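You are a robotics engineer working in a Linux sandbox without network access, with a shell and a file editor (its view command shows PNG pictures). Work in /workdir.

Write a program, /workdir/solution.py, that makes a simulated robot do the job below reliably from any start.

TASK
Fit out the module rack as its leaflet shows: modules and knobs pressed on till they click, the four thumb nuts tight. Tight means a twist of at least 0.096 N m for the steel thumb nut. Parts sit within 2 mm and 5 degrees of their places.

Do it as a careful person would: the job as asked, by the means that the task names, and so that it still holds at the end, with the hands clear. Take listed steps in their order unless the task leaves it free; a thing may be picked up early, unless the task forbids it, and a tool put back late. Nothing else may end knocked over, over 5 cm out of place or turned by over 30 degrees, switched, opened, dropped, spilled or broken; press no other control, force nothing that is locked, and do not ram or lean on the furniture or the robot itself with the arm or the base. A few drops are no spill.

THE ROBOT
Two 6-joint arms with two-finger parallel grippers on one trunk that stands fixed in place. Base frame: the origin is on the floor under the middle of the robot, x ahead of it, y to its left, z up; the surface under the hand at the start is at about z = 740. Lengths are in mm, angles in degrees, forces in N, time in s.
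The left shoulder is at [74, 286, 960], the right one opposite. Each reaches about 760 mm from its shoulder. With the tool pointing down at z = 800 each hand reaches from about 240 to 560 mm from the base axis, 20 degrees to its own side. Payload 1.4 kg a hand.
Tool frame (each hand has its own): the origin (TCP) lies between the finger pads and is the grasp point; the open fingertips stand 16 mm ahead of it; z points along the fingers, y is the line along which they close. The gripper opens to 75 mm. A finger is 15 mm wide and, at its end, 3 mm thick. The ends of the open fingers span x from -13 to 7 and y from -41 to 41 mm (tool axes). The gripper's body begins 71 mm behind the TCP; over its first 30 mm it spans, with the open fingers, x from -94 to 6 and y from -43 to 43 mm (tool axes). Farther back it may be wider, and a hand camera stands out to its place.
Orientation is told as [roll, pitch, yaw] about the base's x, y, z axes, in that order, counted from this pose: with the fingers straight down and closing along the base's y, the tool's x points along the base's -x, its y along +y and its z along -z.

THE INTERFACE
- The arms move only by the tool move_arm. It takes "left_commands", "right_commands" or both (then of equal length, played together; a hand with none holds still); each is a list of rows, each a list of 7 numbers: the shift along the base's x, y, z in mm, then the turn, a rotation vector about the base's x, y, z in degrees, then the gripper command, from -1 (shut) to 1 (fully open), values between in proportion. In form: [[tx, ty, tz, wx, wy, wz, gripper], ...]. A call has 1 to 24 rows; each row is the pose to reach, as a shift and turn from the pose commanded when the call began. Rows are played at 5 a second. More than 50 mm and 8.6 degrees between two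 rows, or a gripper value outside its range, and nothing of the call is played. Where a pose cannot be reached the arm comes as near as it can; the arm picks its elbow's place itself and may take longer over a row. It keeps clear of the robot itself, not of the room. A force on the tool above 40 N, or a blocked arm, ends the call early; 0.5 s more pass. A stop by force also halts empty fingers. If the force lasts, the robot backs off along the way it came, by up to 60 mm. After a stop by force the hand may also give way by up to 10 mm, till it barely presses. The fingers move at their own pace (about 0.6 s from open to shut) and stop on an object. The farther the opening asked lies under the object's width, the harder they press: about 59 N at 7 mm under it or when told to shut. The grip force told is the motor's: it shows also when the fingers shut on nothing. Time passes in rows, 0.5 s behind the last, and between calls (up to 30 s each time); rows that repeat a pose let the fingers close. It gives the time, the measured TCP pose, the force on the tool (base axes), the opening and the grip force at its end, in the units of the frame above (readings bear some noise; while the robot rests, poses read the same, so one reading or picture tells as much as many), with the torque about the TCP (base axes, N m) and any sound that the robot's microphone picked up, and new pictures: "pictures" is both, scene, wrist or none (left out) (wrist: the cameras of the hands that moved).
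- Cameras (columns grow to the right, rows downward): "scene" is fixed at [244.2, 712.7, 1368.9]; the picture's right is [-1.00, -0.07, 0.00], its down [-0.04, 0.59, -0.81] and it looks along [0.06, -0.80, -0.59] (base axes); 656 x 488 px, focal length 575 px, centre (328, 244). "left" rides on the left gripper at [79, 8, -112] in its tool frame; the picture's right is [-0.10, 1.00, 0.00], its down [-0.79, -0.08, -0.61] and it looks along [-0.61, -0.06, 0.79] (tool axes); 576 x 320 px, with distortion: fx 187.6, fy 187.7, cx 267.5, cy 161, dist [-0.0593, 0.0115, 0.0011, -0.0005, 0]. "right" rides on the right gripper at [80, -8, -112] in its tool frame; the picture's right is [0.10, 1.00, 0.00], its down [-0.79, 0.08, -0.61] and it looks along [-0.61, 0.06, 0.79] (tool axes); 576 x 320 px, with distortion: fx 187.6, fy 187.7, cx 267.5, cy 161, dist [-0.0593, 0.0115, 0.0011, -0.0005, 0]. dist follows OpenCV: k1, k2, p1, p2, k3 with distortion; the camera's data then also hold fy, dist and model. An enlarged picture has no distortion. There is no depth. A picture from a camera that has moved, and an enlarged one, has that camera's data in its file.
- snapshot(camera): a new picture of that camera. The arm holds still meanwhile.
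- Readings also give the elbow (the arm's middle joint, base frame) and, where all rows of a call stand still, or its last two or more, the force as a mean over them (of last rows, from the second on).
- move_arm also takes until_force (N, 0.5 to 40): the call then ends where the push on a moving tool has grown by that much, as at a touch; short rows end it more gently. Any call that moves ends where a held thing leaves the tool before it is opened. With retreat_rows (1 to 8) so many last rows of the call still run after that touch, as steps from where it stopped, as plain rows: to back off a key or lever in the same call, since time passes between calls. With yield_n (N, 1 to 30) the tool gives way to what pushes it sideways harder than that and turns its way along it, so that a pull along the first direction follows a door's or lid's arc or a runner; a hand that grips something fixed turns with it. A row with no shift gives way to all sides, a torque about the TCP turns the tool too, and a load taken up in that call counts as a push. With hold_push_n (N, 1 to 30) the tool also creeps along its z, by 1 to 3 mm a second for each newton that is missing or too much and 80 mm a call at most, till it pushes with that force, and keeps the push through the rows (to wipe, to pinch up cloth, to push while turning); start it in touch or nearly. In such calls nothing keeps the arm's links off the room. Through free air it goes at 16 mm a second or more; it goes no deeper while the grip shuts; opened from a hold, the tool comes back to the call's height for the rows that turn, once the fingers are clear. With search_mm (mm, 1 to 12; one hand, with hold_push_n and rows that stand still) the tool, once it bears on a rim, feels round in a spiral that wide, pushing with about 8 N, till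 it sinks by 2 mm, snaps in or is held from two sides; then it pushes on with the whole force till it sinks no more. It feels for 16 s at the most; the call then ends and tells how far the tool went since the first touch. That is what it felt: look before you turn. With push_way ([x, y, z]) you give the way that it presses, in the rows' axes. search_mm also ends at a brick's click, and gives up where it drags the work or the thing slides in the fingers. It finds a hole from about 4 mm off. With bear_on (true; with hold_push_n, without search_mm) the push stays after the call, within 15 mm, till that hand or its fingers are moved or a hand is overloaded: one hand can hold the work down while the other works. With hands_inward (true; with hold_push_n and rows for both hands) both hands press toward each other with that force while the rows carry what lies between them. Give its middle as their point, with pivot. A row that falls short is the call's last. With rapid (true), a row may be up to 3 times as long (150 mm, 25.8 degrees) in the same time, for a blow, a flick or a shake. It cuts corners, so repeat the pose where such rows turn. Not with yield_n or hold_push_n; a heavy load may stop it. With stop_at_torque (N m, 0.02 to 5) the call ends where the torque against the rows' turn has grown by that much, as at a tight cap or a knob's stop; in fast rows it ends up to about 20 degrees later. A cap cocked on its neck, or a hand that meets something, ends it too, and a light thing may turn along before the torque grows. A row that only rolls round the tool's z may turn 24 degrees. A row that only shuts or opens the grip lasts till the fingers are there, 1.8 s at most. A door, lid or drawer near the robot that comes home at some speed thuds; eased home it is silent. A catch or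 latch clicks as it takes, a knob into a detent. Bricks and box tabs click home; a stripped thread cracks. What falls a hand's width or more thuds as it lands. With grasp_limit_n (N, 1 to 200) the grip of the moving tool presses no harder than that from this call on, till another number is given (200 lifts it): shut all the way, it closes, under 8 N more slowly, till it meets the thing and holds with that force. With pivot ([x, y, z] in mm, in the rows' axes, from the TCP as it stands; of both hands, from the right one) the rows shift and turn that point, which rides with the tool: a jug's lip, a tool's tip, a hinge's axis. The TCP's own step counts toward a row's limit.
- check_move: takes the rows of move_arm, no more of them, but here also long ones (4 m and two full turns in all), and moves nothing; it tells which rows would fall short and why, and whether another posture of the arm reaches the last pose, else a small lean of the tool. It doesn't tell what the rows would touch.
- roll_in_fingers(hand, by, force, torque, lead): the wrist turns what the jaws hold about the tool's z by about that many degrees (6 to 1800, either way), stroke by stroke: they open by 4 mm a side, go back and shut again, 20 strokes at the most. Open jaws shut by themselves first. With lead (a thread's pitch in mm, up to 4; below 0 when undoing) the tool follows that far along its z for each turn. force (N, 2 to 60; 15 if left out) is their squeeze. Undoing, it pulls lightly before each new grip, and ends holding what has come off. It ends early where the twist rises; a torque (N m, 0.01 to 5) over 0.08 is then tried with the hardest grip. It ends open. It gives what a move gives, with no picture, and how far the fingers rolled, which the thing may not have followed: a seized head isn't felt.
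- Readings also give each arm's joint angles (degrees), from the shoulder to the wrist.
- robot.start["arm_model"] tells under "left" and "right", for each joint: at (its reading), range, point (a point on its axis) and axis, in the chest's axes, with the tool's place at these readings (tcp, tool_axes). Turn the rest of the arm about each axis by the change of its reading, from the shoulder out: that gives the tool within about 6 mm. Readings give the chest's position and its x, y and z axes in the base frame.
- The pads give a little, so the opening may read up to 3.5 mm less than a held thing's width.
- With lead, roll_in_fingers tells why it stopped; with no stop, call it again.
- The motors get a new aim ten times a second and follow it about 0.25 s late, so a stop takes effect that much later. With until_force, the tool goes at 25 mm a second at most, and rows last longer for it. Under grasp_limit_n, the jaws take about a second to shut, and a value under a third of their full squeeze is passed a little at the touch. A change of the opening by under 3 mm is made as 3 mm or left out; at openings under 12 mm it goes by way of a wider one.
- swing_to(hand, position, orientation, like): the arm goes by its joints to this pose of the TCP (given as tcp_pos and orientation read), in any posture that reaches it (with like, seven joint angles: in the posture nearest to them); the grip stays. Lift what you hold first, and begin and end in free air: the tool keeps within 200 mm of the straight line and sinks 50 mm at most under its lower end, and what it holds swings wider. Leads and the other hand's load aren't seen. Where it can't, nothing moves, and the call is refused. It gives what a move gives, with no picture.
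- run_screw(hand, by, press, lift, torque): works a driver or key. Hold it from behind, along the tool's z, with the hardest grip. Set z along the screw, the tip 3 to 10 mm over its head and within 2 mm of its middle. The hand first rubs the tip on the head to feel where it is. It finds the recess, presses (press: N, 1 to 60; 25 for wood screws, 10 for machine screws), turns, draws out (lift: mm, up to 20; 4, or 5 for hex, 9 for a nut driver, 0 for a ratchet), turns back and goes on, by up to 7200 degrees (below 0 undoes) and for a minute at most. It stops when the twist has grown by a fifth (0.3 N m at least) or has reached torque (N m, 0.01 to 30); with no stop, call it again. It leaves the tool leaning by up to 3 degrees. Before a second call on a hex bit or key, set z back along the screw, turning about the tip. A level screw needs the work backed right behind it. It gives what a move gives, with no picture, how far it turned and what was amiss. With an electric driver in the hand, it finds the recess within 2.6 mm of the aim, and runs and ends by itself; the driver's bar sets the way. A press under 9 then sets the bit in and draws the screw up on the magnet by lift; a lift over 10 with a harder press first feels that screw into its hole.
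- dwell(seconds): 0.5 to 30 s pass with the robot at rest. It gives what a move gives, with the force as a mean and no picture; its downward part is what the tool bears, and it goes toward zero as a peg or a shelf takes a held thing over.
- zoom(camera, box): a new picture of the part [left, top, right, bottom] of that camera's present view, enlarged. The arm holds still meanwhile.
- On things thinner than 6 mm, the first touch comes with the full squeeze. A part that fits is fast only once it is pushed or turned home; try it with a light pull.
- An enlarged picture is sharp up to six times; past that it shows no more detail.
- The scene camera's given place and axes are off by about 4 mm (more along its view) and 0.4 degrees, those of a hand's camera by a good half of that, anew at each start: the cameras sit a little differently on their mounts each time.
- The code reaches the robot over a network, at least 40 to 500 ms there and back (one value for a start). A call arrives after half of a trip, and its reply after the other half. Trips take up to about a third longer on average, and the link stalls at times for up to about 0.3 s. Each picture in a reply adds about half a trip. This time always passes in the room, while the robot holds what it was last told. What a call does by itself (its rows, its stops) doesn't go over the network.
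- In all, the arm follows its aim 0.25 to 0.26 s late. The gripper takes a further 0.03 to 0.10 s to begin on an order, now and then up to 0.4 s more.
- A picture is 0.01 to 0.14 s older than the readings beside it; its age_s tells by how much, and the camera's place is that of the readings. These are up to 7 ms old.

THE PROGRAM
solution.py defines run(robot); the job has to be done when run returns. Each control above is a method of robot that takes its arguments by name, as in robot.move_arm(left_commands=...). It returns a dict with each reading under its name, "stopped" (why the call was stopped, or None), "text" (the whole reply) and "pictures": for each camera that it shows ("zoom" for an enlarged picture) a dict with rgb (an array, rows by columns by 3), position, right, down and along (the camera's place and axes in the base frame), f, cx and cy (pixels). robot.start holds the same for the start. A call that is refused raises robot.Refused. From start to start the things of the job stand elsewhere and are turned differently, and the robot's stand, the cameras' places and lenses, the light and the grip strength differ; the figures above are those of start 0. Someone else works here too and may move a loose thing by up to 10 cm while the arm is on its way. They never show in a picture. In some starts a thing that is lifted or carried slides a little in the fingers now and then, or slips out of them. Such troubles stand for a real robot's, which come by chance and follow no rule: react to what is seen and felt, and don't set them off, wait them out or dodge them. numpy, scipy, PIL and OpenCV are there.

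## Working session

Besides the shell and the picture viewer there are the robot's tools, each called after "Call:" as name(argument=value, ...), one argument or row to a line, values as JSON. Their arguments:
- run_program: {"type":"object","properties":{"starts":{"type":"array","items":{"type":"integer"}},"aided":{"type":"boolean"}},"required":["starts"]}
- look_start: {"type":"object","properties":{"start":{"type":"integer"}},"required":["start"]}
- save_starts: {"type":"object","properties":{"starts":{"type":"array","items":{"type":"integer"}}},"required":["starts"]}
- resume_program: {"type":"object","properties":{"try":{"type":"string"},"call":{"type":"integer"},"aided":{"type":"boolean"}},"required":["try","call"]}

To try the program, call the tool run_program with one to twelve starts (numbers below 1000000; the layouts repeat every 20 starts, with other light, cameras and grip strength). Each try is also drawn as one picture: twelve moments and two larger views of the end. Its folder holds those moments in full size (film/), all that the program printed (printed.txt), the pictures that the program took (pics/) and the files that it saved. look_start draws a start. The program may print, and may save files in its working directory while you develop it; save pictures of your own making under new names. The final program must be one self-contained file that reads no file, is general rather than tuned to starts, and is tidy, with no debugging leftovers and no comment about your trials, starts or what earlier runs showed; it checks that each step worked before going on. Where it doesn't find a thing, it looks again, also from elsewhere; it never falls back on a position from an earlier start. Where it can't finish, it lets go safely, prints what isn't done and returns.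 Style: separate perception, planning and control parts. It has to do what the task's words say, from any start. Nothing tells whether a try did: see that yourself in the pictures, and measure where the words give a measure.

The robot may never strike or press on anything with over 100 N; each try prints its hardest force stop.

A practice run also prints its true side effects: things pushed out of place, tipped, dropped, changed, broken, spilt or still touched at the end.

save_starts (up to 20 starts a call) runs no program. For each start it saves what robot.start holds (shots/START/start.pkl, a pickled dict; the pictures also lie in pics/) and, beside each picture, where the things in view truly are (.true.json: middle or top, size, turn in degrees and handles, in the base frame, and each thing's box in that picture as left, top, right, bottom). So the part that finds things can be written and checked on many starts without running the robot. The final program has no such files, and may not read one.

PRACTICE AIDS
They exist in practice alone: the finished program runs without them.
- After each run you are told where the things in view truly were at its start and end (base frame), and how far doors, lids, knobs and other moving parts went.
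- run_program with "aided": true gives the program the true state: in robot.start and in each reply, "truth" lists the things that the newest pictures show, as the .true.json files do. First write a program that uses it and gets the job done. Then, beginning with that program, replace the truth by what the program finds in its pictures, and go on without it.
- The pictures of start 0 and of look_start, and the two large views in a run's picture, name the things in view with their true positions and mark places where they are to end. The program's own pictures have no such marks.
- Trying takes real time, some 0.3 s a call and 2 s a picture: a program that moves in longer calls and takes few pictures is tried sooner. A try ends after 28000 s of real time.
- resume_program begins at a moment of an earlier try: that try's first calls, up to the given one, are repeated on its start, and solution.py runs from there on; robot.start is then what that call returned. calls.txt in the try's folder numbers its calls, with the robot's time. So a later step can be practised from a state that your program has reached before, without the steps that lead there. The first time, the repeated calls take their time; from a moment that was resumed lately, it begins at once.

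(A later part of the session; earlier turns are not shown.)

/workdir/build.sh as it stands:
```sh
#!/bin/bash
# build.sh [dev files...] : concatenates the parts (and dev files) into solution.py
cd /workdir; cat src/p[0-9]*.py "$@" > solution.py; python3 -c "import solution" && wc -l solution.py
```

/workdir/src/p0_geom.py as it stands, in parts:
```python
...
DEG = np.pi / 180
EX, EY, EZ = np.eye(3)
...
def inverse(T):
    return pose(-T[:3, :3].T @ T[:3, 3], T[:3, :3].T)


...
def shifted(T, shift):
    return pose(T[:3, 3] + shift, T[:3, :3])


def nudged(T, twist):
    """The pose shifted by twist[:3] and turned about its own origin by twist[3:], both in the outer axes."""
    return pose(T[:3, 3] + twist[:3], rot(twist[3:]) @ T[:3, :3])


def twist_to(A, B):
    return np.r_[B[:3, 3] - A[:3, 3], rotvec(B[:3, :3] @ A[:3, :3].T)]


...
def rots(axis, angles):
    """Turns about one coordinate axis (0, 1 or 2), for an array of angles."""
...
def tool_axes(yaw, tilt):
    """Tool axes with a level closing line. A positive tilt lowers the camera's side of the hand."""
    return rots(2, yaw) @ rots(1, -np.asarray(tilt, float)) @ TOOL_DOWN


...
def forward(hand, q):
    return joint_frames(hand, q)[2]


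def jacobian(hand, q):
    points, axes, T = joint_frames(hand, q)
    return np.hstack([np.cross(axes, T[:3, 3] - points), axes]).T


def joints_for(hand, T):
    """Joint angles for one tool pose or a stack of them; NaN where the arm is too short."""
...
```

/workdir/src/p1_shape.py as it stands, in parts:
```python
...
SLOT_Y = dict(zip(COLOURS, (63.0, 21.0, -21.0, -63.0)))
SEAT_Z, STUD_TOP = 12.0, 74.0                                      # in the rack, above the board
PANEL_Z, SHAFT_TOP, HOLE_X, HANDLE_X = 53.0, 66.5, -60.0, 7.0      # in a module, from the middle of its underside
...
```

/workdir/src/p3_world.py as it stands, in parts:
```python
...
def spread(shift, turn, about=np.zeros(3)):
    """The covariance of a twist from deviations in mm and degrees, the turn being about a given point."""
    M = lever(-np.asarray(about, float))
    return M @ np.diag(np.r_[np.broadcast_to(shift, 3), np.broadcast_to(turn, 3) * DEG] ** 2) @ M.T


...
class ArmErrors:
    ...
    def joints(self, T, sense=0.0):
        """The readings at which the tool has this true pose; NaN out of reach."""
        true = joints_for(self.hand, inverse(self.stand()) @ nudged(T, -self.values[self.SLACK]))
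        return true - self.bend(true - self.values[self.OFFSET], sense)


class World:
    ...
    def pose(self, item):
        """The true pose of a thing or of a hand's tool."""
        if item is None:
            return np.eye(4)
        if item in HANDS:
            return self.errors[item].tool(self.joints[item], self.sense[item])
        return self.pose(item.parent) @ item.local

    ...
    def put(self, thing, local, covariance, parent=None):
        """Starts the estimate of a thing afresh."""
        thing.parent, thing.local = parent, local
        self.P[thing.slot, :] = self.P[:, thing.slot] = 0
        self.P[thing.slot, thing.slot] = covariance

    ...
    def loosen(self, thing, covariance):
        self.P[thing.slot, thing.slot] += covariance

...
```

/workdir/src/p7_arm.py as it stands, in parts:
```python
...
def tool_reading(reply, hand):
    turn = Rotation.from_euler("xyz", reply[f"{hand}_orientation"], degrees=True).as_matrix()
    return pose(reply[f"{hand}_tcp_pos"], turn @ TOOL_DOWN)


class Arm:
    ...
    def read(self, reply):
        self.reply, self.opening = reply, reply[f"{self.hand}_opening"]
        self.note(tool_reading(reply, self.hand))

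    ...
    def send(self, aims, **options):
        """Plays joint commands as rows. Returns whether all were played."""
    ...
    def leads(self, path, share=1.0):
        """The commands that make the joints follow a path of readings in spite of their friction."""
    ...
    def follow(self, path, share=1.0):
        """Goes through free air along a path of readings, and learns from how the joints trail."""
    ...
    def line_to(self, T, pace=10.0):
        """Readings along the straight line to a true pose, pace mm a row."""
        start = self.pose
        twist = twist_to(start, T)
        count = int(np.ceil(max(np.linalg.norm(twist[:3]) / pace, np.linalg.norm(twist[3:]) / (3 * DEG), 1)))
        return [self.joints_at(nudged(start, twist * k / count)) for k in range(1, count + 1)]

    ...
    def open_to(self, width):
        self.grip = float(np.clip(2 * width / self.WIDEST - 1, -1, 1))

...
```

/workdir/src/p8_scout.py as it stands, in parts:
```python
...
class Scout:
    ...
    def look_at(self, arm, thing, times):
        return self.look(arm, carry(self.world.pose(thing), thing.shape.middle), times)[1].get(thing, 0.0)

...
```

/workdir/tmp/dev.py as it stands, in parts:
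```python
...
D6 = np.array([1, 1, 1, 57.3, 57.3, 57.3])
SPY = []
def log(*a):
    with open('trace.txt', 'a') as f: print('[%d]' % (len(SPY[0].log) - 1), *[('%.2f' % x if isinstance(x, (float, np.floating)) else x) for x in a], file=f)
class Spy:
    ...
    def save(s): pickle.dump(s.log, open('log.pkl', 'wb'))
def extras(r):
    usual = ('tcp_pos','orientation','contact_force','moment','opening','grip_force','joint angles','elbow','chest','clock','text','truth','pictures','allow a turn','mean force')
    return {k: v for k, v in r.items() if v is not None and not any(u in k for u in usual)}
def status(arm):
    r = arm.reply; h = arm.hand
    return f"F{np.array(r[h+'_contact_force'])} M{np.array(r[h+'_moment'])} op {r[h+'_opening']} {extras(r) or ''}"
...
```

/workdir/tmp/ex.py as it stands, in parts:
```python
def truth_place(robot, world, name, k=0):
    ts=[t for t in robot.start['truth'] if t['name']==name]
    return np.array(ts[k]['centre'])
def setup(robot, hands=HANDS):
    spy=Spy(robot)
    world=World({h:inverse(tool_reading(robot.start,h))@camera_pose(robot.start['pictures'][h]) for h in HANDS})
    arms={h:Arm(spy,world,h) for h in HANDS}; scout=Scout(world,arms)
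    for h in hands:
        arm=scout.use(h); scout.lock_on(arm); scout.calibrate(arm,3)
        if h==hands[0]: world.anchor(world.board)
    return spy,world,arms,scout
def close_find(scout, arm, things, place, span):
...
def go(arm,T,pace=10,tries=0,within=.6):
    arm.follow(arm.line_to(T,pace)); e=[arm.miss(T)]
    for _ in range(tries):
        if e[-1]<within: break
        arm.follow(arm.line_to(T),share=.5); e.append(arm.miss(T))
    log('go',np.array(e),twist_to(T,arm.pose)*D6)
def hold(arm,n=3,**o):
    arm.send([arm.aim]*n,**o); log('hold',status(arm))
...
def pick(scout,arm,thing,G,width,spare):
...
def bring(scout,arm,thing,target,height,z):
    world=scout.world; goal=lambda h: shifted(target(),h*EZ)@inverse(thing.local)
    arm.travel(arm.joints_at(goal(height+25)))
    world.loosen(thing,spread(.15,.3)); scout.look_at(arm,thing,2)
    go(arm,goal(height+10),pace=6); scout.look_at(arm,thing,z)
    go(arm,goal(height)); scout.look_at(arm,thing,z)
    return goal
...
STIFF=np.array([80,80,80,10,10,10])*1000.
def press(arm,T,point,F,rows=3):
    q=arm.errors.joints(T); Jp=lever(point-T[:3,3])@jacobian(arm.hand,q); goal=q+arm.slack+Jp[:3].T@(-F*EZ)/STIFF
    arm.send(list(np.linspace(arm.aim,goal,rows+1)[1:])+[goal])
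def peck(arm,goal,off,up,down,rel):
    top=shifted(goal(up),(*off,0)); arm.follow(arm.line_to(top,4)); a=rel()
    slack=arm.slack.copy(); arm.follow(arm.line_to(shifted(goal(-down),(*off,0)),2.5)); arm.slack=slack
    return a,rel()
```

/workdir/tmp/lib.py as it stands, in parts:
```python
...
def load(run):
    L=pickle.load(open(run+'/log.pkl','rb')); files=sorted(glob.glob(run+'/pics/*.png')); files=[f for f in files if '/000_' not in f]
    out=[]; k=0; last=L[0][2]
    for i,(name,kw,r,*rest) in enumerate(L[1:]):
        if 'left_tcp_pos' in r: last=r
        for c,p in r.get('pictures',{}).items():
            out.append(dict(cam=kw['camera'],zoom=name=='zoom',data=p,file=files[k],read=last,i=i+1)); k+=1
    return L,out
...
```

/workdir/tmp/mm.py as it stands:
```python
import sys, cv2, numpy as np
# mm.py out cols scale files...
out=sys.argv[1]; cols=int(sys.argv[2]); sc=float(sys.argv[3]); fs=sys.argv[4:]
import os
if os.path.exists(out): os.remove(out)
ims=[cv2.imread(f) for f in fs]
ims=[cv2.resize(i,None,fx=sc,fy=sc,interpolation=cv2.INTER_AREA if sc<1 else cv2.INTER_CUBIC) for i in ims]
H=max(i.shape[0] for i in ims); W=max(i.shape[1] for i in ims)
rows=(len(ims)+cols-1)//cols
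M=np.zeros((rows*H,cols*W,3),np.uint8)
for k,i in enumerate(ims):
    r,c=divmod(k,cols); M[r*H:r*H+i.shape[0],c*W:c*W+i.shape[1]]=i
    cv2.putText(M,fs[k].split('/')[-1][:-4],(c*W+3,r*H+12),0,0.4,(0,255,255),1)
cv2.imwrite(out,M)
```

View /workdir/tmp/m.png

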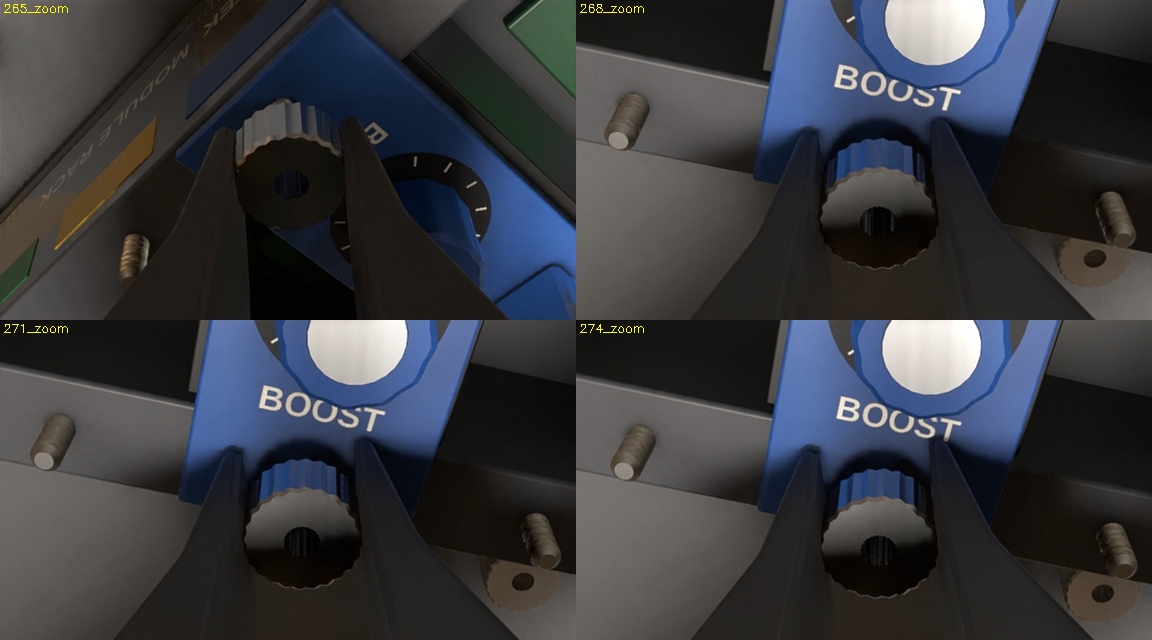

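```bash
cd /workdir
cat > tmp/e4.py <<'E'

GRIP_POINT=np.array([-1,0,11.])
def run(robot):
    rec=[]
    try:
        spy,world,arms,scout=setup(robot,('left',)); arm=arms['left']; rng=np.random.default_rng(0)
        m=world.modules['blue']; close_find(scout,arm,[m],truth_place(robot,world,'blue module')*[1,1,0]+750*EZ,35)
        pick(scout,arm,m,pose((HANDLE_X,0,66+6),tool_axes(0,22*DEG)),26,14)
        seat=lambda: world.pose(world.rack)@pose((0,SLOT_Y['blue'],SEAT_Z))
        goal=bring(scout,arm,m,seat,58,2); rel=lambda: twist_to(seat(),world.pose(m))*D6
        for h in (46,30,14,6): go(arm,goal(h),pace=5)
        for f in (10,17,23,26,30):
            press(arm,goal(0),seat()[:3,3]+50*EZ,f)
            if 'heard' in arm.reply: break
        press(arm,goal(0),seat()[:3,3],0); log('REL',rel(),status(arm))
        arm.open_to(40); hold(arm); world.put(m,pose((0,SLOT_Y['blue'],SEAT_Z)),spread(.5,.3),world.rack)
        go(arm,shifted(arm.pose,50*EZ)); scout.look_at(arm,m,2); log('REL',rel())
        ts=[np.array(t['centre']) for t in robot.start['truth'] if 'nut' in t['name']]; place=min(ts,key=lambda c:np.linalg.norm(c-[260,-30,750]))
        n=close_find(scout,arm,world.nuts[:1],place,20)
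        R=tool_axes(-40*DEG,20*DEG)
        G=inverse(world.pose(n))@pose(world.pose(n)[:3,3]+8*EZ-R@GRIP_POINT,R); pick(scout,arm,n,G,18.3,14)
        R0=world.pose(n)[:3,:3]; spin=rots(2,np.arctan2(R0[1,0],R0[0,0])+45*DEG)
        seatn=lambda: world.pose(world.rack)@pose((HOLE_X,SLOT_Y['blue'],STUD_TOP),spin)
        goal=bring(scout,arm,n,seatn,8,4); reln=lambda: twist_to(seatn(),world.pose(n))*D6
        a,b=peck(arm,goal,np.array([0,3.]),7,7,reln); level=b[2]; log('level',b)
        for i in range(40):
            off=rng.uniform(-.5,.5,2); a,b=peck(arm,goal,off,7,7,reln); log('peck',a,b)
            if b[2]<level-2.2: break
        centre=seatn()[:3,3]+[b[0],b[1],0]
        T0=goal(-8)
        def spun(T,a): return pose(centre)@pose(R=rots(2,a))@pose(-centre)@T
        def play(Ts):
            aims=arm.leads([arm.errors.joints(T) for T in Ts]) if 0 else [arm.errors.joints(T)+arm.slack for T in Ts]
            arm.send(aims+aims[-1:])
        def lag():
            J=jacobian(arm.hand,arm.q); return np.linalg.solve(J.T,STIFF*(arm.aim-arm.slack-arm.q))*[1,1,1,1e-3,1e-3,1e-3]
        play([spun(T0,-a*DEG) for a in np.arange(6,121,6)]); log('first',reln(),lag(),status(arm))
        play([shifted(spun(T0,-120*DEG),h*EZ) for h in (4,8,12,15)]); log('pull',reln(),lag(),status(arm))
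        play([shifted(spun(T0,-120*DEG),h*EZ) for h in (10,6,4)])
        arm.open_to(30); hold(arm); world.put(n,pose((HOLE_X,SLOT_Y['blue'],STUD_TOP-3.5)),spread((.3,.3,1.5),.3),world.rack)
        def at(h):
            R=tool_axes(h*DEG,20*DEG); return pose(np.r_[centre[:2],world.pose(n)[2,3]+8.5]-R@GRIP_POINT,R)
        limits=iter([8]*2+[12,16,20,25,30,40,59,59]); limit=8; tight=False
        for s in range(34):
            now=np.arctan2(-arm.pose[1,0],-arm.pose[0,0])/DEG
            arm.follow([arm.errors.joints(at(h)) for h in np.linspace(now,35,22)[1:]])
            e=twist_to(at(35),arm.pose)*D6
            if np.linalg.norm(e[:3])>2.5: arm.follow(arm.line_to(at(35)),share=.5)
            e2=twist_to(at(35),arm.pose)*D6
            world.loosen(n,spread((0,0,.5),0)); sc=scout.look_at(arm,n,5)
            if tight: limit=next(limits,None)
            if limit is None: break
            arm.open_to(0); arm.send([arm.aim]*6,grasp_limit_n=limit); g=arm.reply['left_grip_force']; op=arm.opening
            ms=[]; ex=[]
            for part in np.split(np.linspace(35,-115,22)[1:],3):
                play([at(h) for h in part]); ms.append((arm.reply['left_moment'][2],lag()[5])); ex+=list(extras(arm.reply).items())
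            log('stroke',s,limit,'z %.1f'%(n.local[2,3]-65),sc,e[:3],e2[:3],g,op,arm.opening,' '.join('%.2f/%.2f'%x for x in ms),ex)
            if np.mean([abs(x[0]) for x in ms[1:]])>.1 or n.local[2,3]-65<.2: tight=True
            arm.open_to(30); arm.send([arm.aim]*3,grasp_limit_n=200)
        go(arm,shifted(arm.pose,40*EZ)); scout.look_at(arm,n,4)
    except Exception: log(traceback.format_exc())
    finally: SPY[0].save()
E
./build.sh tmp/dev.py tmp/ex.py tmp/e4.py
```

```text
1598 solution.py
```

Call:
run_program(
  starts=[1],
  aided=true,
)

```text
start 1: the program ran to its end; ended at 86 s after 50 calls; force stops 0; side effects: none; picture: runs/018_start1/film.png
truly, at the start (base frame, mm): red module middle [471.0, -225.0, 786.0], turned -90.0 degrees; large red knob middle [356.0, -131.0, 758.0], turned 89.0 degrees; small red knob middle [311.0, -109.0, 758.0], turned 4.0 degrees; steel thumb nut middle [261.0, -27.0, 756.0], turned 92.0 degrees; blue module middle [471.0, 190.0, 786.0], turned -90.0 degrees; large blue knob middle [283.0, 202.0, 758.0], turned -172.0 degrees; small blue knob middle [342.0, -205.0, 758.0], turned 13.0 degrees; steel thumb nut middle [420.0, 143.0, 756.0], turned -105.0 degrees; yellow module middle [471.0, -150.0, 786.0], turned -90.0 degrees; large yellow knob middle [308.0, -17.0, 758.0], turned 152.0 degrees; small yellow knob middle [419.0, -102.0, 758.0], turned -37.0 degrees; steel thumb nut middle [358.0, -25.0, 756.0], turned -121.0 degrees; green module middle [471.0, 265.0, 786.0], turned -90.0 degrees; large green knob middle [224.0, -140.0, 753.0], turned -50.0 degrees; small green knob middle [388.0, 335.0, 758.0], turned 6.0 degrees; steel thumb nut middle [324.0, -168.0, 756.0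], turned -155.0 degrees
truly, at the end (base frame, mm): red module middle [471.0, -225.0, 786.0], turned -90.0 degrees; large red knob middle [356.0, -131.0, 758.0], turned 89.0 degrees; small red knob middle [311.0, -109.0, 758.0], turned 4.0 degrees; steel thumb nut middle [261.0, -27.0, 756.0], turned 92.0 degrees; blue module middle [461.0, 41.0, 799.0], turned -90.0 degrees; large blue knob middle [283.0, 202.0, 758.0], turned -172.0 degrees; small blue knob middle [342.0, -205.0, 758.0], turned 13.0 degrees; steel thumb nut middle [420.0, 143.0, 756.0], turned -105.0 degrees; yellow module middle [471.0, -150.0, 786.0], turned -90.0 degrees; large yellow knob middle [308.0, -17.0, 758.0], turned 152.0 degrees; small yellow knob middle [419.0, -102.0, 758.0], turned -37.0 degrees; steel thumb nut middle [358.0, -25.0, 756.0], turned -121.0 degrees; green module middle [471.0, 265.0, 786.0], turned -90.0 degrees; large green knob middle [224.0, -140.0, 753.0], turned -50.0 degrees; small green knob middle [388.0, 335.0, 758.0], turned 6.0 degrees; steel thumb nut middle [324.0, -168.0, 756.0], turned -155.0 degrees
```

```bash
cd /workdir; grep -v -e '  see' -e '\] go' runs/018_start1/trace.txt | tail -n 60 | cut -c1-230
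```

```text
[16] verdict blue module 0.77 0.49 [475.4 191.9 749.3]
[23] hold F[0.9 0.6 2.3] M[ 0.   0.1 -0. ] op 25.5 
[25] inhand [-0.5  1.1 -0.5 -0.9 -0.2 -0.1]
[39] REL [ 0.1  0.9  3.4 -0.  -0.  -0. ] F[ 0.9 -0.9  0.1] M[-0.1 -0.2  0.1] op 25.2 
[40] hold F[ 1.7 -1.7  0. ] M[0.1 0.  0. ] op 40.3 
[42] REL [ 0.1  0.1  0.8  0.   0.  -0.2]
[45] verdict thumb nut 0.60 0.06 [266.8 -26.3 750. ]
[50] Traceback (most recent call last):
  File "solution.py", line 1557, in run
    G=inverse(world.pose(n))@pose(world.pose(n)[:3,3]+8*EZ-R@GRIP_POINT,R); pick(scout,arm,n,G,18.3,14)
                                                                            ~~~~^^^^^^^^^^^^^^^^^^^^^^^
  File "solution.py", line 1516, in pick
    go(arm,goal(),pace=6,tries=4,within=2); scout.look_at(arm,thing,z)
    ~~^^^^^^^^^^^^^^^^^^^^^^^^^^^^^^^^^^^^
  File "solution.py", line 1498, in go
    arm.follow(arm.line_to(T,pace)); e=[arm.miss(T)]
    ~~~~~~~~~~^^^^^^^^^^^^^^^^^^^^^
  File "solution.py", line 1287, in follow
    raise Setback(f"the {self.hand} arm was stopped on its way")
<run_path>.Setback: the left arm was stopped on its way
```

```bash
cd /workdir && sed -i 's/c-\[260,-30,750\]/c-[358,-25,750]/' tmp/e4.py && ./build.sh tmp/dev.py tmp/ex.py tmp/e4.py
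```

```text
1598 solution.py
```

Call:
run_program(
  starts=[1],
  aided=true,
)

```text
start 1: the program ran to its end; ended at 843 s after 383 calls; force stops 0; side effects: none; picture: runs/019_start1/film.png
truly, at the start (base frame, mm): red module middle [471.0, -225.0, 786.0], turned -90.0 degrees; large red knob middle [356.0, -131.0, 758.0], turned 89.0 degrees; small red knob middle [311.0, -109.0, 758.0], turned 4.0 degrees; steel thumb nut middle [261.0, -27.0, 756.0], turned 92.0 degrees; blue module middle [471.0, 190.0, 786.0], turned -90.0 degrees; large blue knob middle [283.0, 202.0, 758.0], turned -172.0 degrees; small blue knob middle [342.0, -205.0, 758.0], turned 13.0 degrees; steel thumb nut middle [420.0, 143.0, 756.0], turned -105.0 degrees; yellow module middle [471.0, -150.0, 786.0], turned -90.0 degrees; large yellow knob middle [308.0, -17.0, 758.0], turned 152.0 degrees; small yellow knob middle [419.0, -102.0, 758.0], turned -37.0 degrees; steel thumb nut middle [358.0, -25.0, 756.0], turned -121.0 degrees; green module middle [471.0, 265.0, 786.0], turned -90.0 degrees; large green knob middle [224.0, -140.0, 753.0], turned -50.0 degrees; small green knob middle [388.0, 335.0, 758.0], turned 6.0 degrees; steel thumb nut middle [324.0, -168.0, 756.0], turned -155.0 degrees
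truly, at the end (base frame, mm): red module middle [471.0, -225.0, 786.0], turned -90.0 degrees; large red knob middle [356.0, -131.0, 758.0], turned 89.0 degrees; small red knob middle [311.0, -109.0, 758.0], turned 4.0 degrees; steel thumb nut middle [261.0, -27.0, 756.0], turned 92.0 degrees; blue module middle [461.0, 41.0, 799.0], turned -90.0 degrees; large blue knob middle [283.0, 202.0, 758.0], turned -172.0 degrees; small blue knob middle [342.0, -205.0, 758.0], turned 13.0 degrees; steel thumb nut middle [420.0, 143.0, 756.0], turned -105.0 degrees; yellow module middle [471.0, -150.0, 786.0], turned -90.0 degrees; large yellow knob middle [308.0, -17.0, 758.0], turned 152.0 degrees; small yellow knob middle [419.0, -102.0, 758.0], turned -37.0 degrees; steel thumb nut middle [401.0, 41.0, 822.0], turned -70.0 degrees; green module middle [471.0, 265.0, 786.0], turned -90.0 degrees; large green knob middle [224.0, -140.0, 753.0], turned -49.0 degrees; small green knob middle [388.0, 335.0, 758.0], turned 6.0 degrees; steel thumb nut middle [324.0, -168.0, 756.0], turned -155.0 degrees
```

```bash
cd /workdir; grep -v -e '  see' -e '\] go' runs/019_start1/trace.txt | tail -n 60 | cut -c1-230
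```

```text
[84] peck [ 0.3  1.9  8.2 -0.2 -0.  -0. ] [ 0.3 -0.4  1.   0.1 -0.5  0.1]
[86] peck [ 1.9 -2.5  8.6 -0.  -0.2 -0.1] [ 0.9 -1.6  0.8 -0.2 -0.5 -0.5]
[88] peck [-1.4  0.2  5.9  0.1  0.3  0.5] [ 1.2  1.5  1.  -0.3 -0.2 -0.2]
[90] peck [1.4 3.  6.1 0.2 0.1 0.3] [ 3.3 -0.4  1.4 -0.6 -0.7  0.3]
[92] peck [ 1.4  2.1  6.1  0.1 -0.3 -0.1] [ 0.2 -0.7  1.4 -0.4 -0.3  0.1]
[94] peck [0.3 1.1 7.4 0.1 0.1 0.1] [ 0.9 -0.9  1.2 -0.  -0.3 -0.2]
[96] peck [-1.3  0.2  5.7 -0.2  0.3  0.2] [ 1.7 -1.2  1.2  0.2 -0.3 -0.5]
[98] peck [ 1.8 -1.3  9.3 -0.4 -0.2 -0. ] [ 1.8 -1.3  0.9  0.1 -1.   0. ]
[100] peck [-1.7  0.2  3.1  0.2  0.1 -0.1] [ 1.4 -1.4  1.3 -0.2 -0.3 -0.4]
[102] peck [ 0.4  0.6  8.2  0.1 -0.1  0.2] [ 1.7 -1.9  1.3 -0.2 -0.3 -0.4]
[104] peck [ 0.8 -0.5  7.2  0.3  0.2  0.1] [ 0.7 -2.2  1.1 -0.7 -0.4 -1. ]
[106] peck [ 1.4  1.   9.1 -0.3 -0.3 -0.2] [ 0.3 -2.8  1.4 -0.1 -0.5 -0.3]
[108] peck [-2.6 -1.4  5.9  0.1  0.6 -0.3] [ 0.6 -1.8  1.9 -0.2 -0.5  0.1]
[110] peck [-0.4  2.2  4.2  0.2  0.  -0.2] [ 1.  -4.6  2.1 -0.8 -0.8  0.1]
[112] peck [ 0.  -4.1 10.4 -0.5 -0.4  0. ] [ 1.5 -0.4  1.7 -0.4 -0.3 -0.2]
[114] peck [-1.   1.5  5.1  0.3  0.1  0.4] [ 1.5 -0.6  1.8 -0.2 -0.2 -0.3]
[116] peck [-0.9  1.7  5.8  0.2  0.2 -0.1] [ 1.8 -0.1  1.9 -0.2 -0.5  0.1]
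[118] peck [ 1.6 -2.6  8.4 -0.5 -0.1 -0.1] [ 3.1 -0.8  1.9 -0.1 -0.6  0.2]
[120] peck [-0.4  0.4  8.3  0.1  0.1 -0.3] [ 1.   0.4  1.7 -0.1 -0.5  0.3]
[122] peck [ 1.  -0.6  7.7  0.1 -0.2  0.2] [ 3.3  0.1  1.6 -0.5 -0.6  0. ]
[124] peck [-1.2  3.8  5.5  0.2  0.2  0.2] [ 1.8  0.5  1.5  0.1 -0.9  0.3]
[126] peck [ 3.6 -3.7 10.4 -0.6 -0.5 -0.1] [ 0.4 -2.   1.4  0.2 -1.   0.1]
[128] peck [-1.6  1.6  4.4  0.4  0.2 -0.1] [-0.4 -0.4 -2.1 -0.2 -0.3  0.1]
[129] first [   0.    -0.5   -2.8    1.4    0.3 -119.4] [ 6.2 -1.8 -1.3  0.4  1.5 -0.6] F[-5.7  3.6  0.6] M[-0.  -0.1  0. ] op 17.4 
[130] pull [  -0.9    0.3   -2.     1.3    0.5 -119.6] [15.8 -6.7  6.6  2.1  4.1 -1.4] F[-6.1  3.8 -5. ] M[-0.1 -0.2  0. ] op 17.4 
[132] hold F[-2.7  2.  -0.1] M[ 0.  -0.1  0. ] op 30.3 
[139] stroke 0 8 z 5.3 0.69 [-0.2 -0.6  3. ] [-0.7 -0.2  0.7] 10.10 18.10 18.10 0.05/-0.29 0.05/-0.36 0.07/-0.35 []
[147] stroke 1 8 z 5.0 0.66 [ 1.7 -2.7 -0.7] [ 0.5 -1.2 -0.4] 5.80 18.10 18.10 0.10/-0.21 0.10/-0.39 0.05/-0.70 []
[155] stroke 2 8 z 4.7 0.60 [ 0.6  1.1 -2.4] [-1.5  0.9 -5. ] 11.00 18.10 18.10 0.05/-0.19 0.04/-0.10 0.07/-0.09 []
[162] stroke 3 8 z 4.4 0.67 [ 0.7 -0.5  2.2] [ 0.7 -0.5  2.2] 11.00 18.10 18.10 0.05/-0.17 0.05/-0.29 0.05/-0.68 []
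[169] stroke 4 8 z 4.1 0.66 [ 0.3 -1.  -0.3] [ 0.3 -1.  -0.3] 6.50 18.10 18.10 0.07/-0.21 0.09/-0.16 0.08/-0.45 []
[177] stroke 5 8 z 3.7 0.64 [1.9 2.  0.7] [-2.1 -3.3 -0.8] 11.30 18.10 18.10 0.06/-0.11 0.03/-0.38 0.07/-0.69 []
[185] stroke 6 8 z 3.4 0.64 [1.4 2.1 1.3] [ 1.5 -1.5 -0.3] 5.50 18.10 18.10 0.08/-0.08 0.06/-0.50 0.08/-0.73 []
[193] stroke 7 8 z 3.1 0.66 [-2.4  2.3  0.2] [ 0.1  0.3 -0.2] 10.40 18.10 18.10 0.06/-0.19 0.04/-0.30 0.07/-0.33 []
[200] stroke 8 8 z 2.7 0.63 [0.8 0.7 0.2] [0.8 0.7 0.2] 5.70 18.10 18.10 0.05/-0.16 0.07/-0.27 0.05/-0.45 []
[207] stroke 9 8 z 2.4 0.60 [ 1.2  1.3 -0.3] [ 1.2  1.3 -0.3] 4.90 18.10 18.10 0.10/-0.21 0.07/-0.14 0.04/-0.50 []
[214] stroke 10 8 z 2.1 0.64 [ 0.1  0.6 -0.1] [ 0.1  0.6 -0.1] 4.80 18.10 18.10 0.06/-0.16 0.06/-0.35 0.06/-0.21 []
[221] stroke 11 8 z 1.7 0.64 [ 2.   0.5 -0.2] [ 2.   0.5 -0.2] 5.20 18.10 18.10 0.04/-0.11 0.07/-0.27 0.07/-0.73 []
[228] stroke 12 8 z 1.4 0.60 [-0.6  0.6  0.3] [-0.6  0.6  0.3] 10.80 18.10 18.10 0.08/-0.11 0.07/-0.33 0.06/-0.87 []
[235] stroke 13 8 z 1.1 0.62 [0.7 1.1 0.6] [0.7 1.1 0.6] 5.30 18.10 18.50 0.08/-0.14 0.08/-0.38 0.07/-0.59 []
[242] stroke 14 8 z 0.9 0.54 [ 1.1  1.6 -0.7] [ 1.1  1.6 -0.7] 5.60 18.50 18.50 0.13/-0.31 0.05/-0.28 0.12/-0.74 []
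[249] stroke 15 8 z 0.9 0.61 [-0.1  0.4 -0.4] [-0.1  0.4 -0.4] 6.10 18.50 18.50 0.12/-0.16 0.04/-0.22 0.07/-0.34 []
[257] stroke 16 8 z 0.9 0.63 [2.1 1.3 0.7] [-1.9 -2.   0.2] 10.20 18.50 18.50 0.14/-0.28 0.08/-0.42 0.09/-0.84 []
[264] stroke 17 8 z 0.9 0.61 [-0.6  0.3 -0.9] [-0.6  0.3 -0.9] 7.40 18.90 18.50 0.16/-0.22 0.05/-0.37 0.10/-0.74 []
[271] stroke 18 8 z 0.9 0.59 [1.1 0.4 0.3] [1.1 0.4 0.3] 9.10 18.50 18.50 0.16/-0.26 0.08/-0.22 0.12/-0.22 []
[278] stroke 19 8 z 0.8 0.59 [0.7 1.9 0.6] [0.7 1.9 0.6] 6.10 18.50 18.50 0.08/-0.23 0.09/-0.36 0.08/-0.37 []
[285] stroke 20 8 z 0.8 0.59 [ 0.6  1.2 -0.1] [ 0.6  1.2 -0.1] 9.50 18.50 18.50 0.15/-0.23 0.10/-0.53 0.10/-0.26 []
[292] stroke 21 8 z 0.9 0.62 [0.6 0.3 0. ] [0.6 0.3 0. ] 5.70 18.50 18.50 0.07/-0.13 0.11/-0.46 0.07/-1.02 []
[299] stroke 22 8 z 0.9 0.65 [0.8 0.9 0.6] [0.8 0.9 0.6] 9.00 18.50 18.50 0.11/-0.31 0.06/-0.35 0.06/-0.52 []
[306] stroke 23 8 z 0.9 0.58 [ 1.6  0.8 -1.3] [ 1.6  0.8 -1.3] 6.50 18.50 18.90 0.05/-0.18 0.06/-0.43 0.14/-0.44 []
[313] stroke 24 8 z 0.9 0.65 [-0.3  1.2  0.5] [-0.3  1.2  0.5] 8.90 18.50 18.50 0.10/-0.27 0.03/-0.40 0.13/-0.54 []
[320] stroke 25 8 z 0.9 0.64 [-0.2  0.2  0.5] [-0.2  0.2  0.5] 6.10 18.50 18.50 0.16/-0.20 0.05/-0.44 0.08/-0.59 []
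[327] stroke 26 8 z 0.9 0.58 [-0.1  1.3 -1. ] [-0.1  1.3 -1. ] 10.50 18.10 18.50 0.10/-0.15 0.09/-0.22 0.11/-0.71 []
[334] stroke 27 8 z 0.9 0.62 [2.  0.6 1.1] [2.  0.6 1.1] 6.20 18.50 18.50 0.11/-0.12 0.15/-0.20 0.07/-0.63 []
[341] stroke 28 8 z 0.9 0.64 [-0.6  0.8 -0.2] [-0.6  0.8 -0.2] 5.60 18.50 18.50 0.03/-0.15 0.09/-0.16 0.07/-0.43 []
[349] stroke 29 8 z 0.9 0.60 [1.2 2.2 0.3] [ 1.1 -0.3 -0.1] 6.00 18.50 18.50 0.07/-0.24 0.07/-0.42 0.09/-0.56 []
[357] stroke 30 12 z 0.9 0.60 [-1.1  3.6 -1.2] [-0.1  0.9 -0.5] 13.00 18.10 18.10 0.15/-0.33 0.10/-0.42 0.15/-0.59 []
[365] stroke 31 16 z 0.9 0.62 [-1.  -1.6  5.4] [ 0.8 -1.7  1.2] 12.80 18.10 18.10 0.17/-0.39 0.12/-0.39 0.12/-0.22 []
[372] stroke 32 20 z 0.8 0.57 [0.2 0.6 1.3] [0.2 0.6 1.3] 17.30 17.80 17.80 0.09/-0.12 0.15/-0.45 0.16/-0.90 []
[380] stroke 33 25 z 0.8 0.65 [2.  2.3 0.7] [-0.4 -0.4  0.2] 24.80 17.80 17.80 0.20/-0.28 0.24/-0.26 0.26/-1.12 []
```

```bash
cd /workdir && grep -v -e '  see' -e '\] go' runs/019_start1/trace.txt | head -n 22 | cut -c1-200; ls -l --time-style=full-iso runs/019_start1 | awk '{print $7,$9}' | sed -n '2,200p' | sort | awk 'NR%8==1' ; ls -l --time-style=full-iso solution.py runs/017_start1/solution.py runs/017_start1/film.png runs/018_start1/solution.py runs/018_start1/film.png| awk '{print $7,$9}'; tail -3 runs/019_start1/calls.txt | cut -c1-200
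```

```text
[16] verdict blue module 0.79 0.44 [474.  192.4 749.7]
[23] hold F[-1.3  0.6  2. ] M[-0.1  0.   0. ] op 25.5 
[25] inhand [ 0.3 -0.  -0.2 -0.1  0.1 -0.5]
[38] REL [ 0.3  0.5  4.9  0.2  0.  -0.2] F[-5.2  3.  -0.7] M[-0.2 -0.3  0.1] op 25.2 
[39] hold F[-3.2  1.3  0.3] M[0.  0.1 0. ] op 40.3 
[41] REL [ 0.2 -0.   0.8 -0.   0.  -0.1]
[45] verdict thumb nut 0.71 0.07 [364.1 -23.5 750.1]
[56] hold F[-8.8 -0.3 14.9] M[ 0.1 -0.9  0.1] op 17.4 
[58] inhand [ 0.4  0.5 -0.5 -0.6  1.2  0.1]
[66] level [1.8 3.3 1.  0.1 0.1 0.2]
[68] peck [0.2 1.2 6.4 0.2 0.1 0.2] [ 1.  -1.7  1.4 -0.5 -0.3 -0.2]
[70] peck [ 1.4 -1.7  9.2 -0.3 -0.2  0.1] [ 1.8 -0.8  1.1 -0.  -0.6 -0.3]
[72] peck [-0.8  2.3  4.8  0.1  0.4 -0.1] [ 1.3  0.2  1.2  0.  -0.9 -0. ]
[74] peck [-2.9  0.8  5.8 -0.1  0.2  0.1] [ 2.9 -0.5  1.5  0.  -0.9 -0.4]
[76] peck [ 3.2 -1.3 10.  -0.  -0.3 -0.1] [ 1.5 -2.   1.  -0.3 -0.6 -0.2]
[78] peck [-0.7  0.9  3.1  0.1  0.1 -0. ] [ 0.1 -1.1  1.3  0.4 -0.5 -0.1]
[80] peck [-1.3 -1.1 10.3  0.2 -0.1 -0.2] [ 1.  -0.8  0.9 -0.2 -0.1 -0.4]
[82] peck [ 2.2 -0.7  7.  -0.1 -0.1  0.1] [ 2.7 -1.6  1.4 -0.1 -0.5  0.2]
[84] peck [ 0.3  1.9  8.2 -0.2 -0.  -0. ] [ 0.3 -0.4  1.   0.1 -0.5  0.1]
[86] peck [ 1.9 -2.5  8.6 -0.  -0.2 -0.1] [ 0.9 -1.6  0.8 -0.2 -0.5 -0.5]
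[88] peck [-1.4  0.2  5.9  0.1  0.3  0.5] [ 1.2  1.5  1.  -0.3 -0.2 -0.2]
[90] peck [1.4 3.  6.1 0.2 0.1 0.3] [ 3.3 -0.4  1.4 -0.6 -0.7  0.3]
00:00:00.000000000 calls.txt
20:13:27.697086630 o0010.jpg
20:13:45.748776762 o0025.jpg
20:14:07.791878328 o0049.jpg
20:17:29.156900576 o0151.jpg
20:19:35.727325586 o0210.jpg
20:21:52.839991026 o0267.jpg
20:23:51.247465518 o0323.jpg
20:25:58.871906082 pics
00:00:00.000000000 runs/017_start1/film.png
20:02:33.985672120 runs/017_start1/solution.py
00:00:00.000000000 runs/018_start1/film.png
20:11:42.815386093 runs/018_start1/solution.py
20:13:04.536707335 solution.py
381 840.6 s move_arm
382 842.4 s move_arm
383 842.8 s zoom
```

```bash
cd /workdir && export OPENBLAS_NUM_THREADS=1 && cat tmp/lib.py | cut -c1-220 && cat > tmp/pk.py <<'E'
exec(open('/workdir/tmp/lib.py').read())
for run,lo,hi in (('runs/017_start1',64,159),('runs/019_start1',65,128)):
    L=pickle.load(open(run+'/log.pkl','rb'))
    aim=tool_reading(L[0][2],'left'); A=[];Q=[]
    for i,(n,kw,r,_) in enumerate(L):
        if n=='move_arm' and 'left_commands' in kw:
            row=np.array(kw['left_commands'][-1]); aim=nudged(aim,np.r_[row[:3],row[3:6]*DEG])
            if lo<=i<=hi: A.append(joints_for('left',aim)); Q.append(joints_for('left',tool_reading(r,'left')))
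    A=np.array(A);Q=np.array(Q); PA=np.array([forward('left',a)[:3,3] for a in A]); PQ=np.array([forward('left',a)[:3,3] for a in Q])
    k=int(PA[0::2,2].mean()>PA[1::2,2].mean())
    np.set_printoptions(precision=2)
    for nm,s in (('down',slice(k,None,2)),('up',slice(1-k,None,2))):
        print(run,nm,'aim sd',PA[s].std(0),'land sd',PQ[s].std(0),'diff',(PQ-PA)[s].mean(0),(PQ-PA)[s].std(0))
        print('    joint aim sd',A[s].std(0)/DEG,'q sd',Q[s].std(0)/DEG,'diff',(Q-A)[s].mean(0)/DEG,(Q-A)[s].std(0)/DEG)
E
python3 tmp/pk.py
```

```text
import sys,glob,pickle,json,os,time
for f in sorted(glob.glob('/workdir/src/p[0-9]*.py')): exec(compile(open(f).read(),f,'exec'))
np.set_printoptions(precision=2,suppress=True,linewidth=200)
D6=np.array([1,1,1,57.3,57.3,57.3])
def readpose(r,h): return pose(r[h+'_tcp_pos'],Rotation.from_euler('xyz',r[h+'_orientation'],degrees=True).as_matrix()@TOOL_DOWN)
def load(run):
    L=pickle.load(open(run+'/log.pkl','rb')); files=sorted(glob.glob(run+'/pics/*.png')); files=[f for f in files if '/000_' not in f]
    out=[]; k=0; last=L[0][2]
    for i,(name,kw,r,*rest) in enumerate(L[1:]):
        if 'left_tcp_pos' in r: last=r
        for c,p in r.get('pictures',{}).items():
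            out.append(dict(cam=kw['camera'],zoom=name=='zoom',data=p,file=files[k],read=last,i=i+1)); k+=1
    return L,out
def pdata(e): return dict(e['data'],rgb=cv2.imread(e['file'])[:,:,::-1])
def draw(p,solids,wanted,sc=1,reach=3,gain=1):
    E=Edges(p,solids,wanted).search(reach); im=np.clip(p.image[:,:,::-1]*gain,0,255).astype(np.uint8); im=cv2.resize(im,None,fx=sc,fy=sc,interpolation=cv2.INTER_CUBIC)
    miss,w,_=E.compare([T for _,T in solids],1.0)
    for px,ww in zip(E.pixels,w):
        cv2.circle(im,tuple(np.round(((px+.5)*sc-.5)*16).astype(int)),16,(0,255,0) if ww>.4 else (255,0,255),-1,cv2.LINE_AA,4)
    return im
def montage(ims,cols,path='/workdir/tmp/a.png'):
    H=max(i.shape[0] for i in ims); W=max(i.shape[1] for i in ims); ims=[np.pad(i,((0,H-i.shape[0]),(0,W-i.shape[1]),(0,0))) for i in ims]
    while len(ims)%cols: ims.append(0*ims[0])
    cv2.imwrite(path,np.vstack([np.hstack(ims[i:i+cols]) for i in range(0,len(ims),cols)]))
RACKS=[(411,-30),(461,20),(461,120),(411,70),(561,20),(511,20),(461,20),(511,20),(461,120),(511,20),(561,-30),(511,-80),(511,-30),(511,20),(511,70),(461,20),(461,-30),(461,-30),(511,70),(461,-80)]
class Replay:
    """feeds logged pictures to a fresh World"""
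    def __init__(s,run):
        s.L,s.P=load(run); st=s.L[0][2]
        s.world=World({h:inverse(readpose(st,h))@camera_pose(st['pictures'][h]) for h in HANDS}); s.white={}; s.at=0
    def pictures(s):
        for e in s.P:
            h=e['cam']
            if h=='scene': continue
            for name,kw,r,_ in s.L[s.at:e['i']]:
                for k in HANDS:
                    if k+'_tcp_pos' in r:
                        q=joints_for(k,readpose(r,k))
                        if np.isfinite(q).all(): s.world.arm_moved(k,q)
            s.at=e['i']; d=pdata(e)
            if h not in s.white: s.white[h]=white_of(d['rgb'])
            s.world.arm_moved(h,joints_for(h,camera_pose(d)@inverse(s.world.mounts[h])))
            p=Picture(d,s.white[h]); op=e['read'][h+'_opening']; p.T=s.world.camera(h); p.hand=(hand_shape(op),s.world.pose(h))
            yield e,h,op,p
runs/017_start1 down aim sd [2.66 2.95 2.05] land sd [1.45 1.91 1.5 ] diff [ 1.41 -0.99  9.34] [1.52 1.53 2.17]
    joint aim sd [0.46 0.36 0.47 0.29 0.63 0.52] q sd [0.28 0.24 0.48 0.46 0.38 0.31] diff [-0.01 -0.89 -0.68  0.97 -0.01  0.03] [0.23 0.29 0.42 0.46 0.33 0.26]
runs/017_start1 up aim sd [2.14 2.99 2.27] land sd [1.84 2.04 2.27] diff [-3.11  1.61 -9.8 ] [1.4  1.63 1.14]
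    joint aim sd [0.41 0.36 0.51 0.32 0.4  0.45] q sd [0.24 0.43 0.66 0.43 0.26 0.29] diff [-0.05  0.92  0.62 -0.37 -0.02  0.06] [0.23 0.21 0.41 0.32 0.29 0.27]
runs/019_start1 down aim sd [2.32 3.23 1.44] land sd [1.22 1.75 0.68] diff [ 1.6  -0.98 12.84] [1.68 2.06 1.4 ]
    joint aim sd [0.52 0.21 0.37 0.26 0.55 0.56] q sd [0.32 0.16 0.3  0.33 0.38 0.34] diff [ 0.01 -1.32 -1.02  1.69  0.02  0.16] [0.25 0.23 0.39 0.34 0.29 0.27]
runs/019_start1 up aim sd [1.75 1.9  1.73] land sd [1.59 1.79 2.03] diff [-4.35  2.92 -9.77] [1.46 1.4  1.7 ]
    joint aim sd [0.33 0.17 0.41 0.29 0.43 0.4 ] q sd [0.2  0.23 0.5  0.36 0.2  0.27] diff [-0.06  0.92  0.68 -0.12  0.    0.08] [0.24 0.17 0.38 0.28 0.32 0.31]
```

```bash
cd /workdir && sed -n '/verdict thumb/,/level/p' runs/019_start1/trace.txt | cut -c1-160; grep -h '"name"' shots/*/pics/*.true.json | sed 's/.*"name": *"\([^"]*\)".*/\1/' | sort | uniq -c | sort -rn | head -30; python3 - <<'E'
import json,glob,collections
c=collections.Counter()
for f in glob.glob('/workdir/shots/*/pics/*.true.json'):
    d=json.load(open(f)); d=d if isinstance(d,list) else d.get('things',d)
    for t in d: c[t['name']]+=1
print(c)
E
cat tmp/t4.py | head -14 | cut -c1-250
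```

```text
[45] verdict thumb nut 0.71 0.07 [364.1 -23.5 750.1]
[47]   see l f352 cam [-0.9  0.1  0.5 -0.   0.  -0. ] r0.78 bm0.86 tn0.72
[48] go [3.] [-1.3 -2.  -1.8 -0.1  0.3  0.2]
[49]   see l f736 cam [ 0.1  1.  -0.6  0.1  0.   0. ] r0.59 tn0.62
[54] go [8.5 4.5 4.3 4.9 4.4] [-3.6 -1.5  2.   0.   0.3 -0.4]
[55]   see l f739 cam [-0.2 -0.1 -0.2  0.   0.  -0. ] r0.41 tn0.17
[56] hold F[-8.8 -0.3 14.9] M[ 0.1 -0.9  0.1] op 17.4 
[57] go [30.7] [  2.8   7.  -29.7   0.6   1.3   0.4]
[58]   see l f740 cam [ 0. -0.  0. -0.  0. -0.] r0.26 tn0.64
[58] inhand [ 0.4  0.5 -0.5 -0.6  1.2  0.1]
[60]   see l f358 cam [-0.5  0.1  0.2 -0.  -0.  -0. ] r0.76 b0.59 bm0.85 tn0.76
[61] go [12.9] [-9.5  2.9 -8.1  0.8  1.5 -0.7]
[62]   see l f739 cam [-0.1  0.4 -0.4  0.1  0.1 -0. ] r0.75 bm0.80 tn0.71
[63] go [3.1] [ 2.1  2.1  0.2  0.1 -0.3  0.8]
[64]   see l f739 cam [ 0.1 -0.2  0.2  0.  -0.   0. ] r0.73 bm0.78 tn0.76
[66] level [1.8 3.3 1.  0.1 0.1 0.2]
     45 steel thumb nut
     12 grey project board
      3 module rack
Counter({'steel thumb nut': 234, 'red module': 60, 'large red knob': 60, 'blue module': 60, 'large blue knob': 60, 'yellow module': 60, 'green module': 60, 'large green knob': 60, 'small green knob': 60, 'small blue knob': 57, 'large yellow knob': 57, 'small yellow knob': 57, 'small red knob': 54, 'grey project board': 15, 'module rack': 6})
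exec(open('/workdir/tmp/lib.py').read())
def truth_of(s):
    seen={}
    for f in glob.glob(f'/workdir/shots/{s}/pics/*.true.json'):
        for t in json.load(open(f))['things']: seen[(t['name'],tuple(t['centre']))]=t
    return list(seen.values())
def nearest(world,s,p):
    p=carry(pose((*RACKS[s],750))@inverse(world.pose(world.rack)),p); T=truth_of(s)
    t=min(T,key=lambda t:np.linalg.norm(t['centre']-p)); return f"{t['name']} t{t['tilt']} d{np.linalg.norm(t['centre']-p):.1f}"
if __name__=='__main__':
  run=sys.argv[1]; s=int(run.split('start')[1])%20
  R=Replay(run); world=R.world; ims=[]; album=[]
  for e,h,op,p in R.pictures():
    if not e['zoom']:
```

```bash
cd /workdir && python3 tmp/mm.py tmp/m.png 2 1 runs/019_start1/o0049.jpg runs/019_start1/o0055.jpg runs/019_start1/o0058.jpg runs/019_start1/o0064.jpg runs/019_start1/o0136.jpg runs/019_start1/o0376.jpg 2>&1 | tail -1; ls runs/019_start1/o*.jpg | tr '\n' ' ' | sed 's#runs/019_start1/##g'
```

```text
o0003.jpg o0004.jpg o0006.jpg o0007.jpg o0010.jpg o0011.jpg o0013.jpg o0014.jpg o0016.jpg o0018.jpg o0020.jpg o0022.jpg o0025.jpg o0027.jpg o0029.jpg o0031.jpg o0041.jpg o0044.jpg o0045.jpg o0047.jpg o0049.jpg o0055.jpg o0058.jpg o0060.jpg o0062.jpg o0064.jpg o0135.jpg o0143.jpg o0151.jpg o0158.jpg o0165.jpg o0173.jpg o0181.jpg o0189.jpg o0196.jpg o0203.jpg o0210.jpg o0217.jpg o0224.jpg o0231.jpg o0238.jpg o0245.jpg o0253.jpg o0260.jpg o0267.jpg o0274.jpg o0281.jpg o0288.jpg o0295.jpg o0302.jpg o0309.jpg o0316.jpg o0323.jpg o0330.jpg o0337.jpg o0345.jpg o0353.jpg o0361.jpg o0368.jpg o0376.jpg o0383.jpg 
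```

```bash
cd /workdir && python3 tmp/mm.py tmp/m.png 2 1 runs/019_start1/o0049.jpg runs/019_start1/o0055.jpg runs/019_start1/o0058.jpg runs/019_start1/o0064.jpg runs/019_start1/o0135.jpg runs/019_start1/o0376.jpg 2>&1 | tail -1
```

```text
(no output)
```

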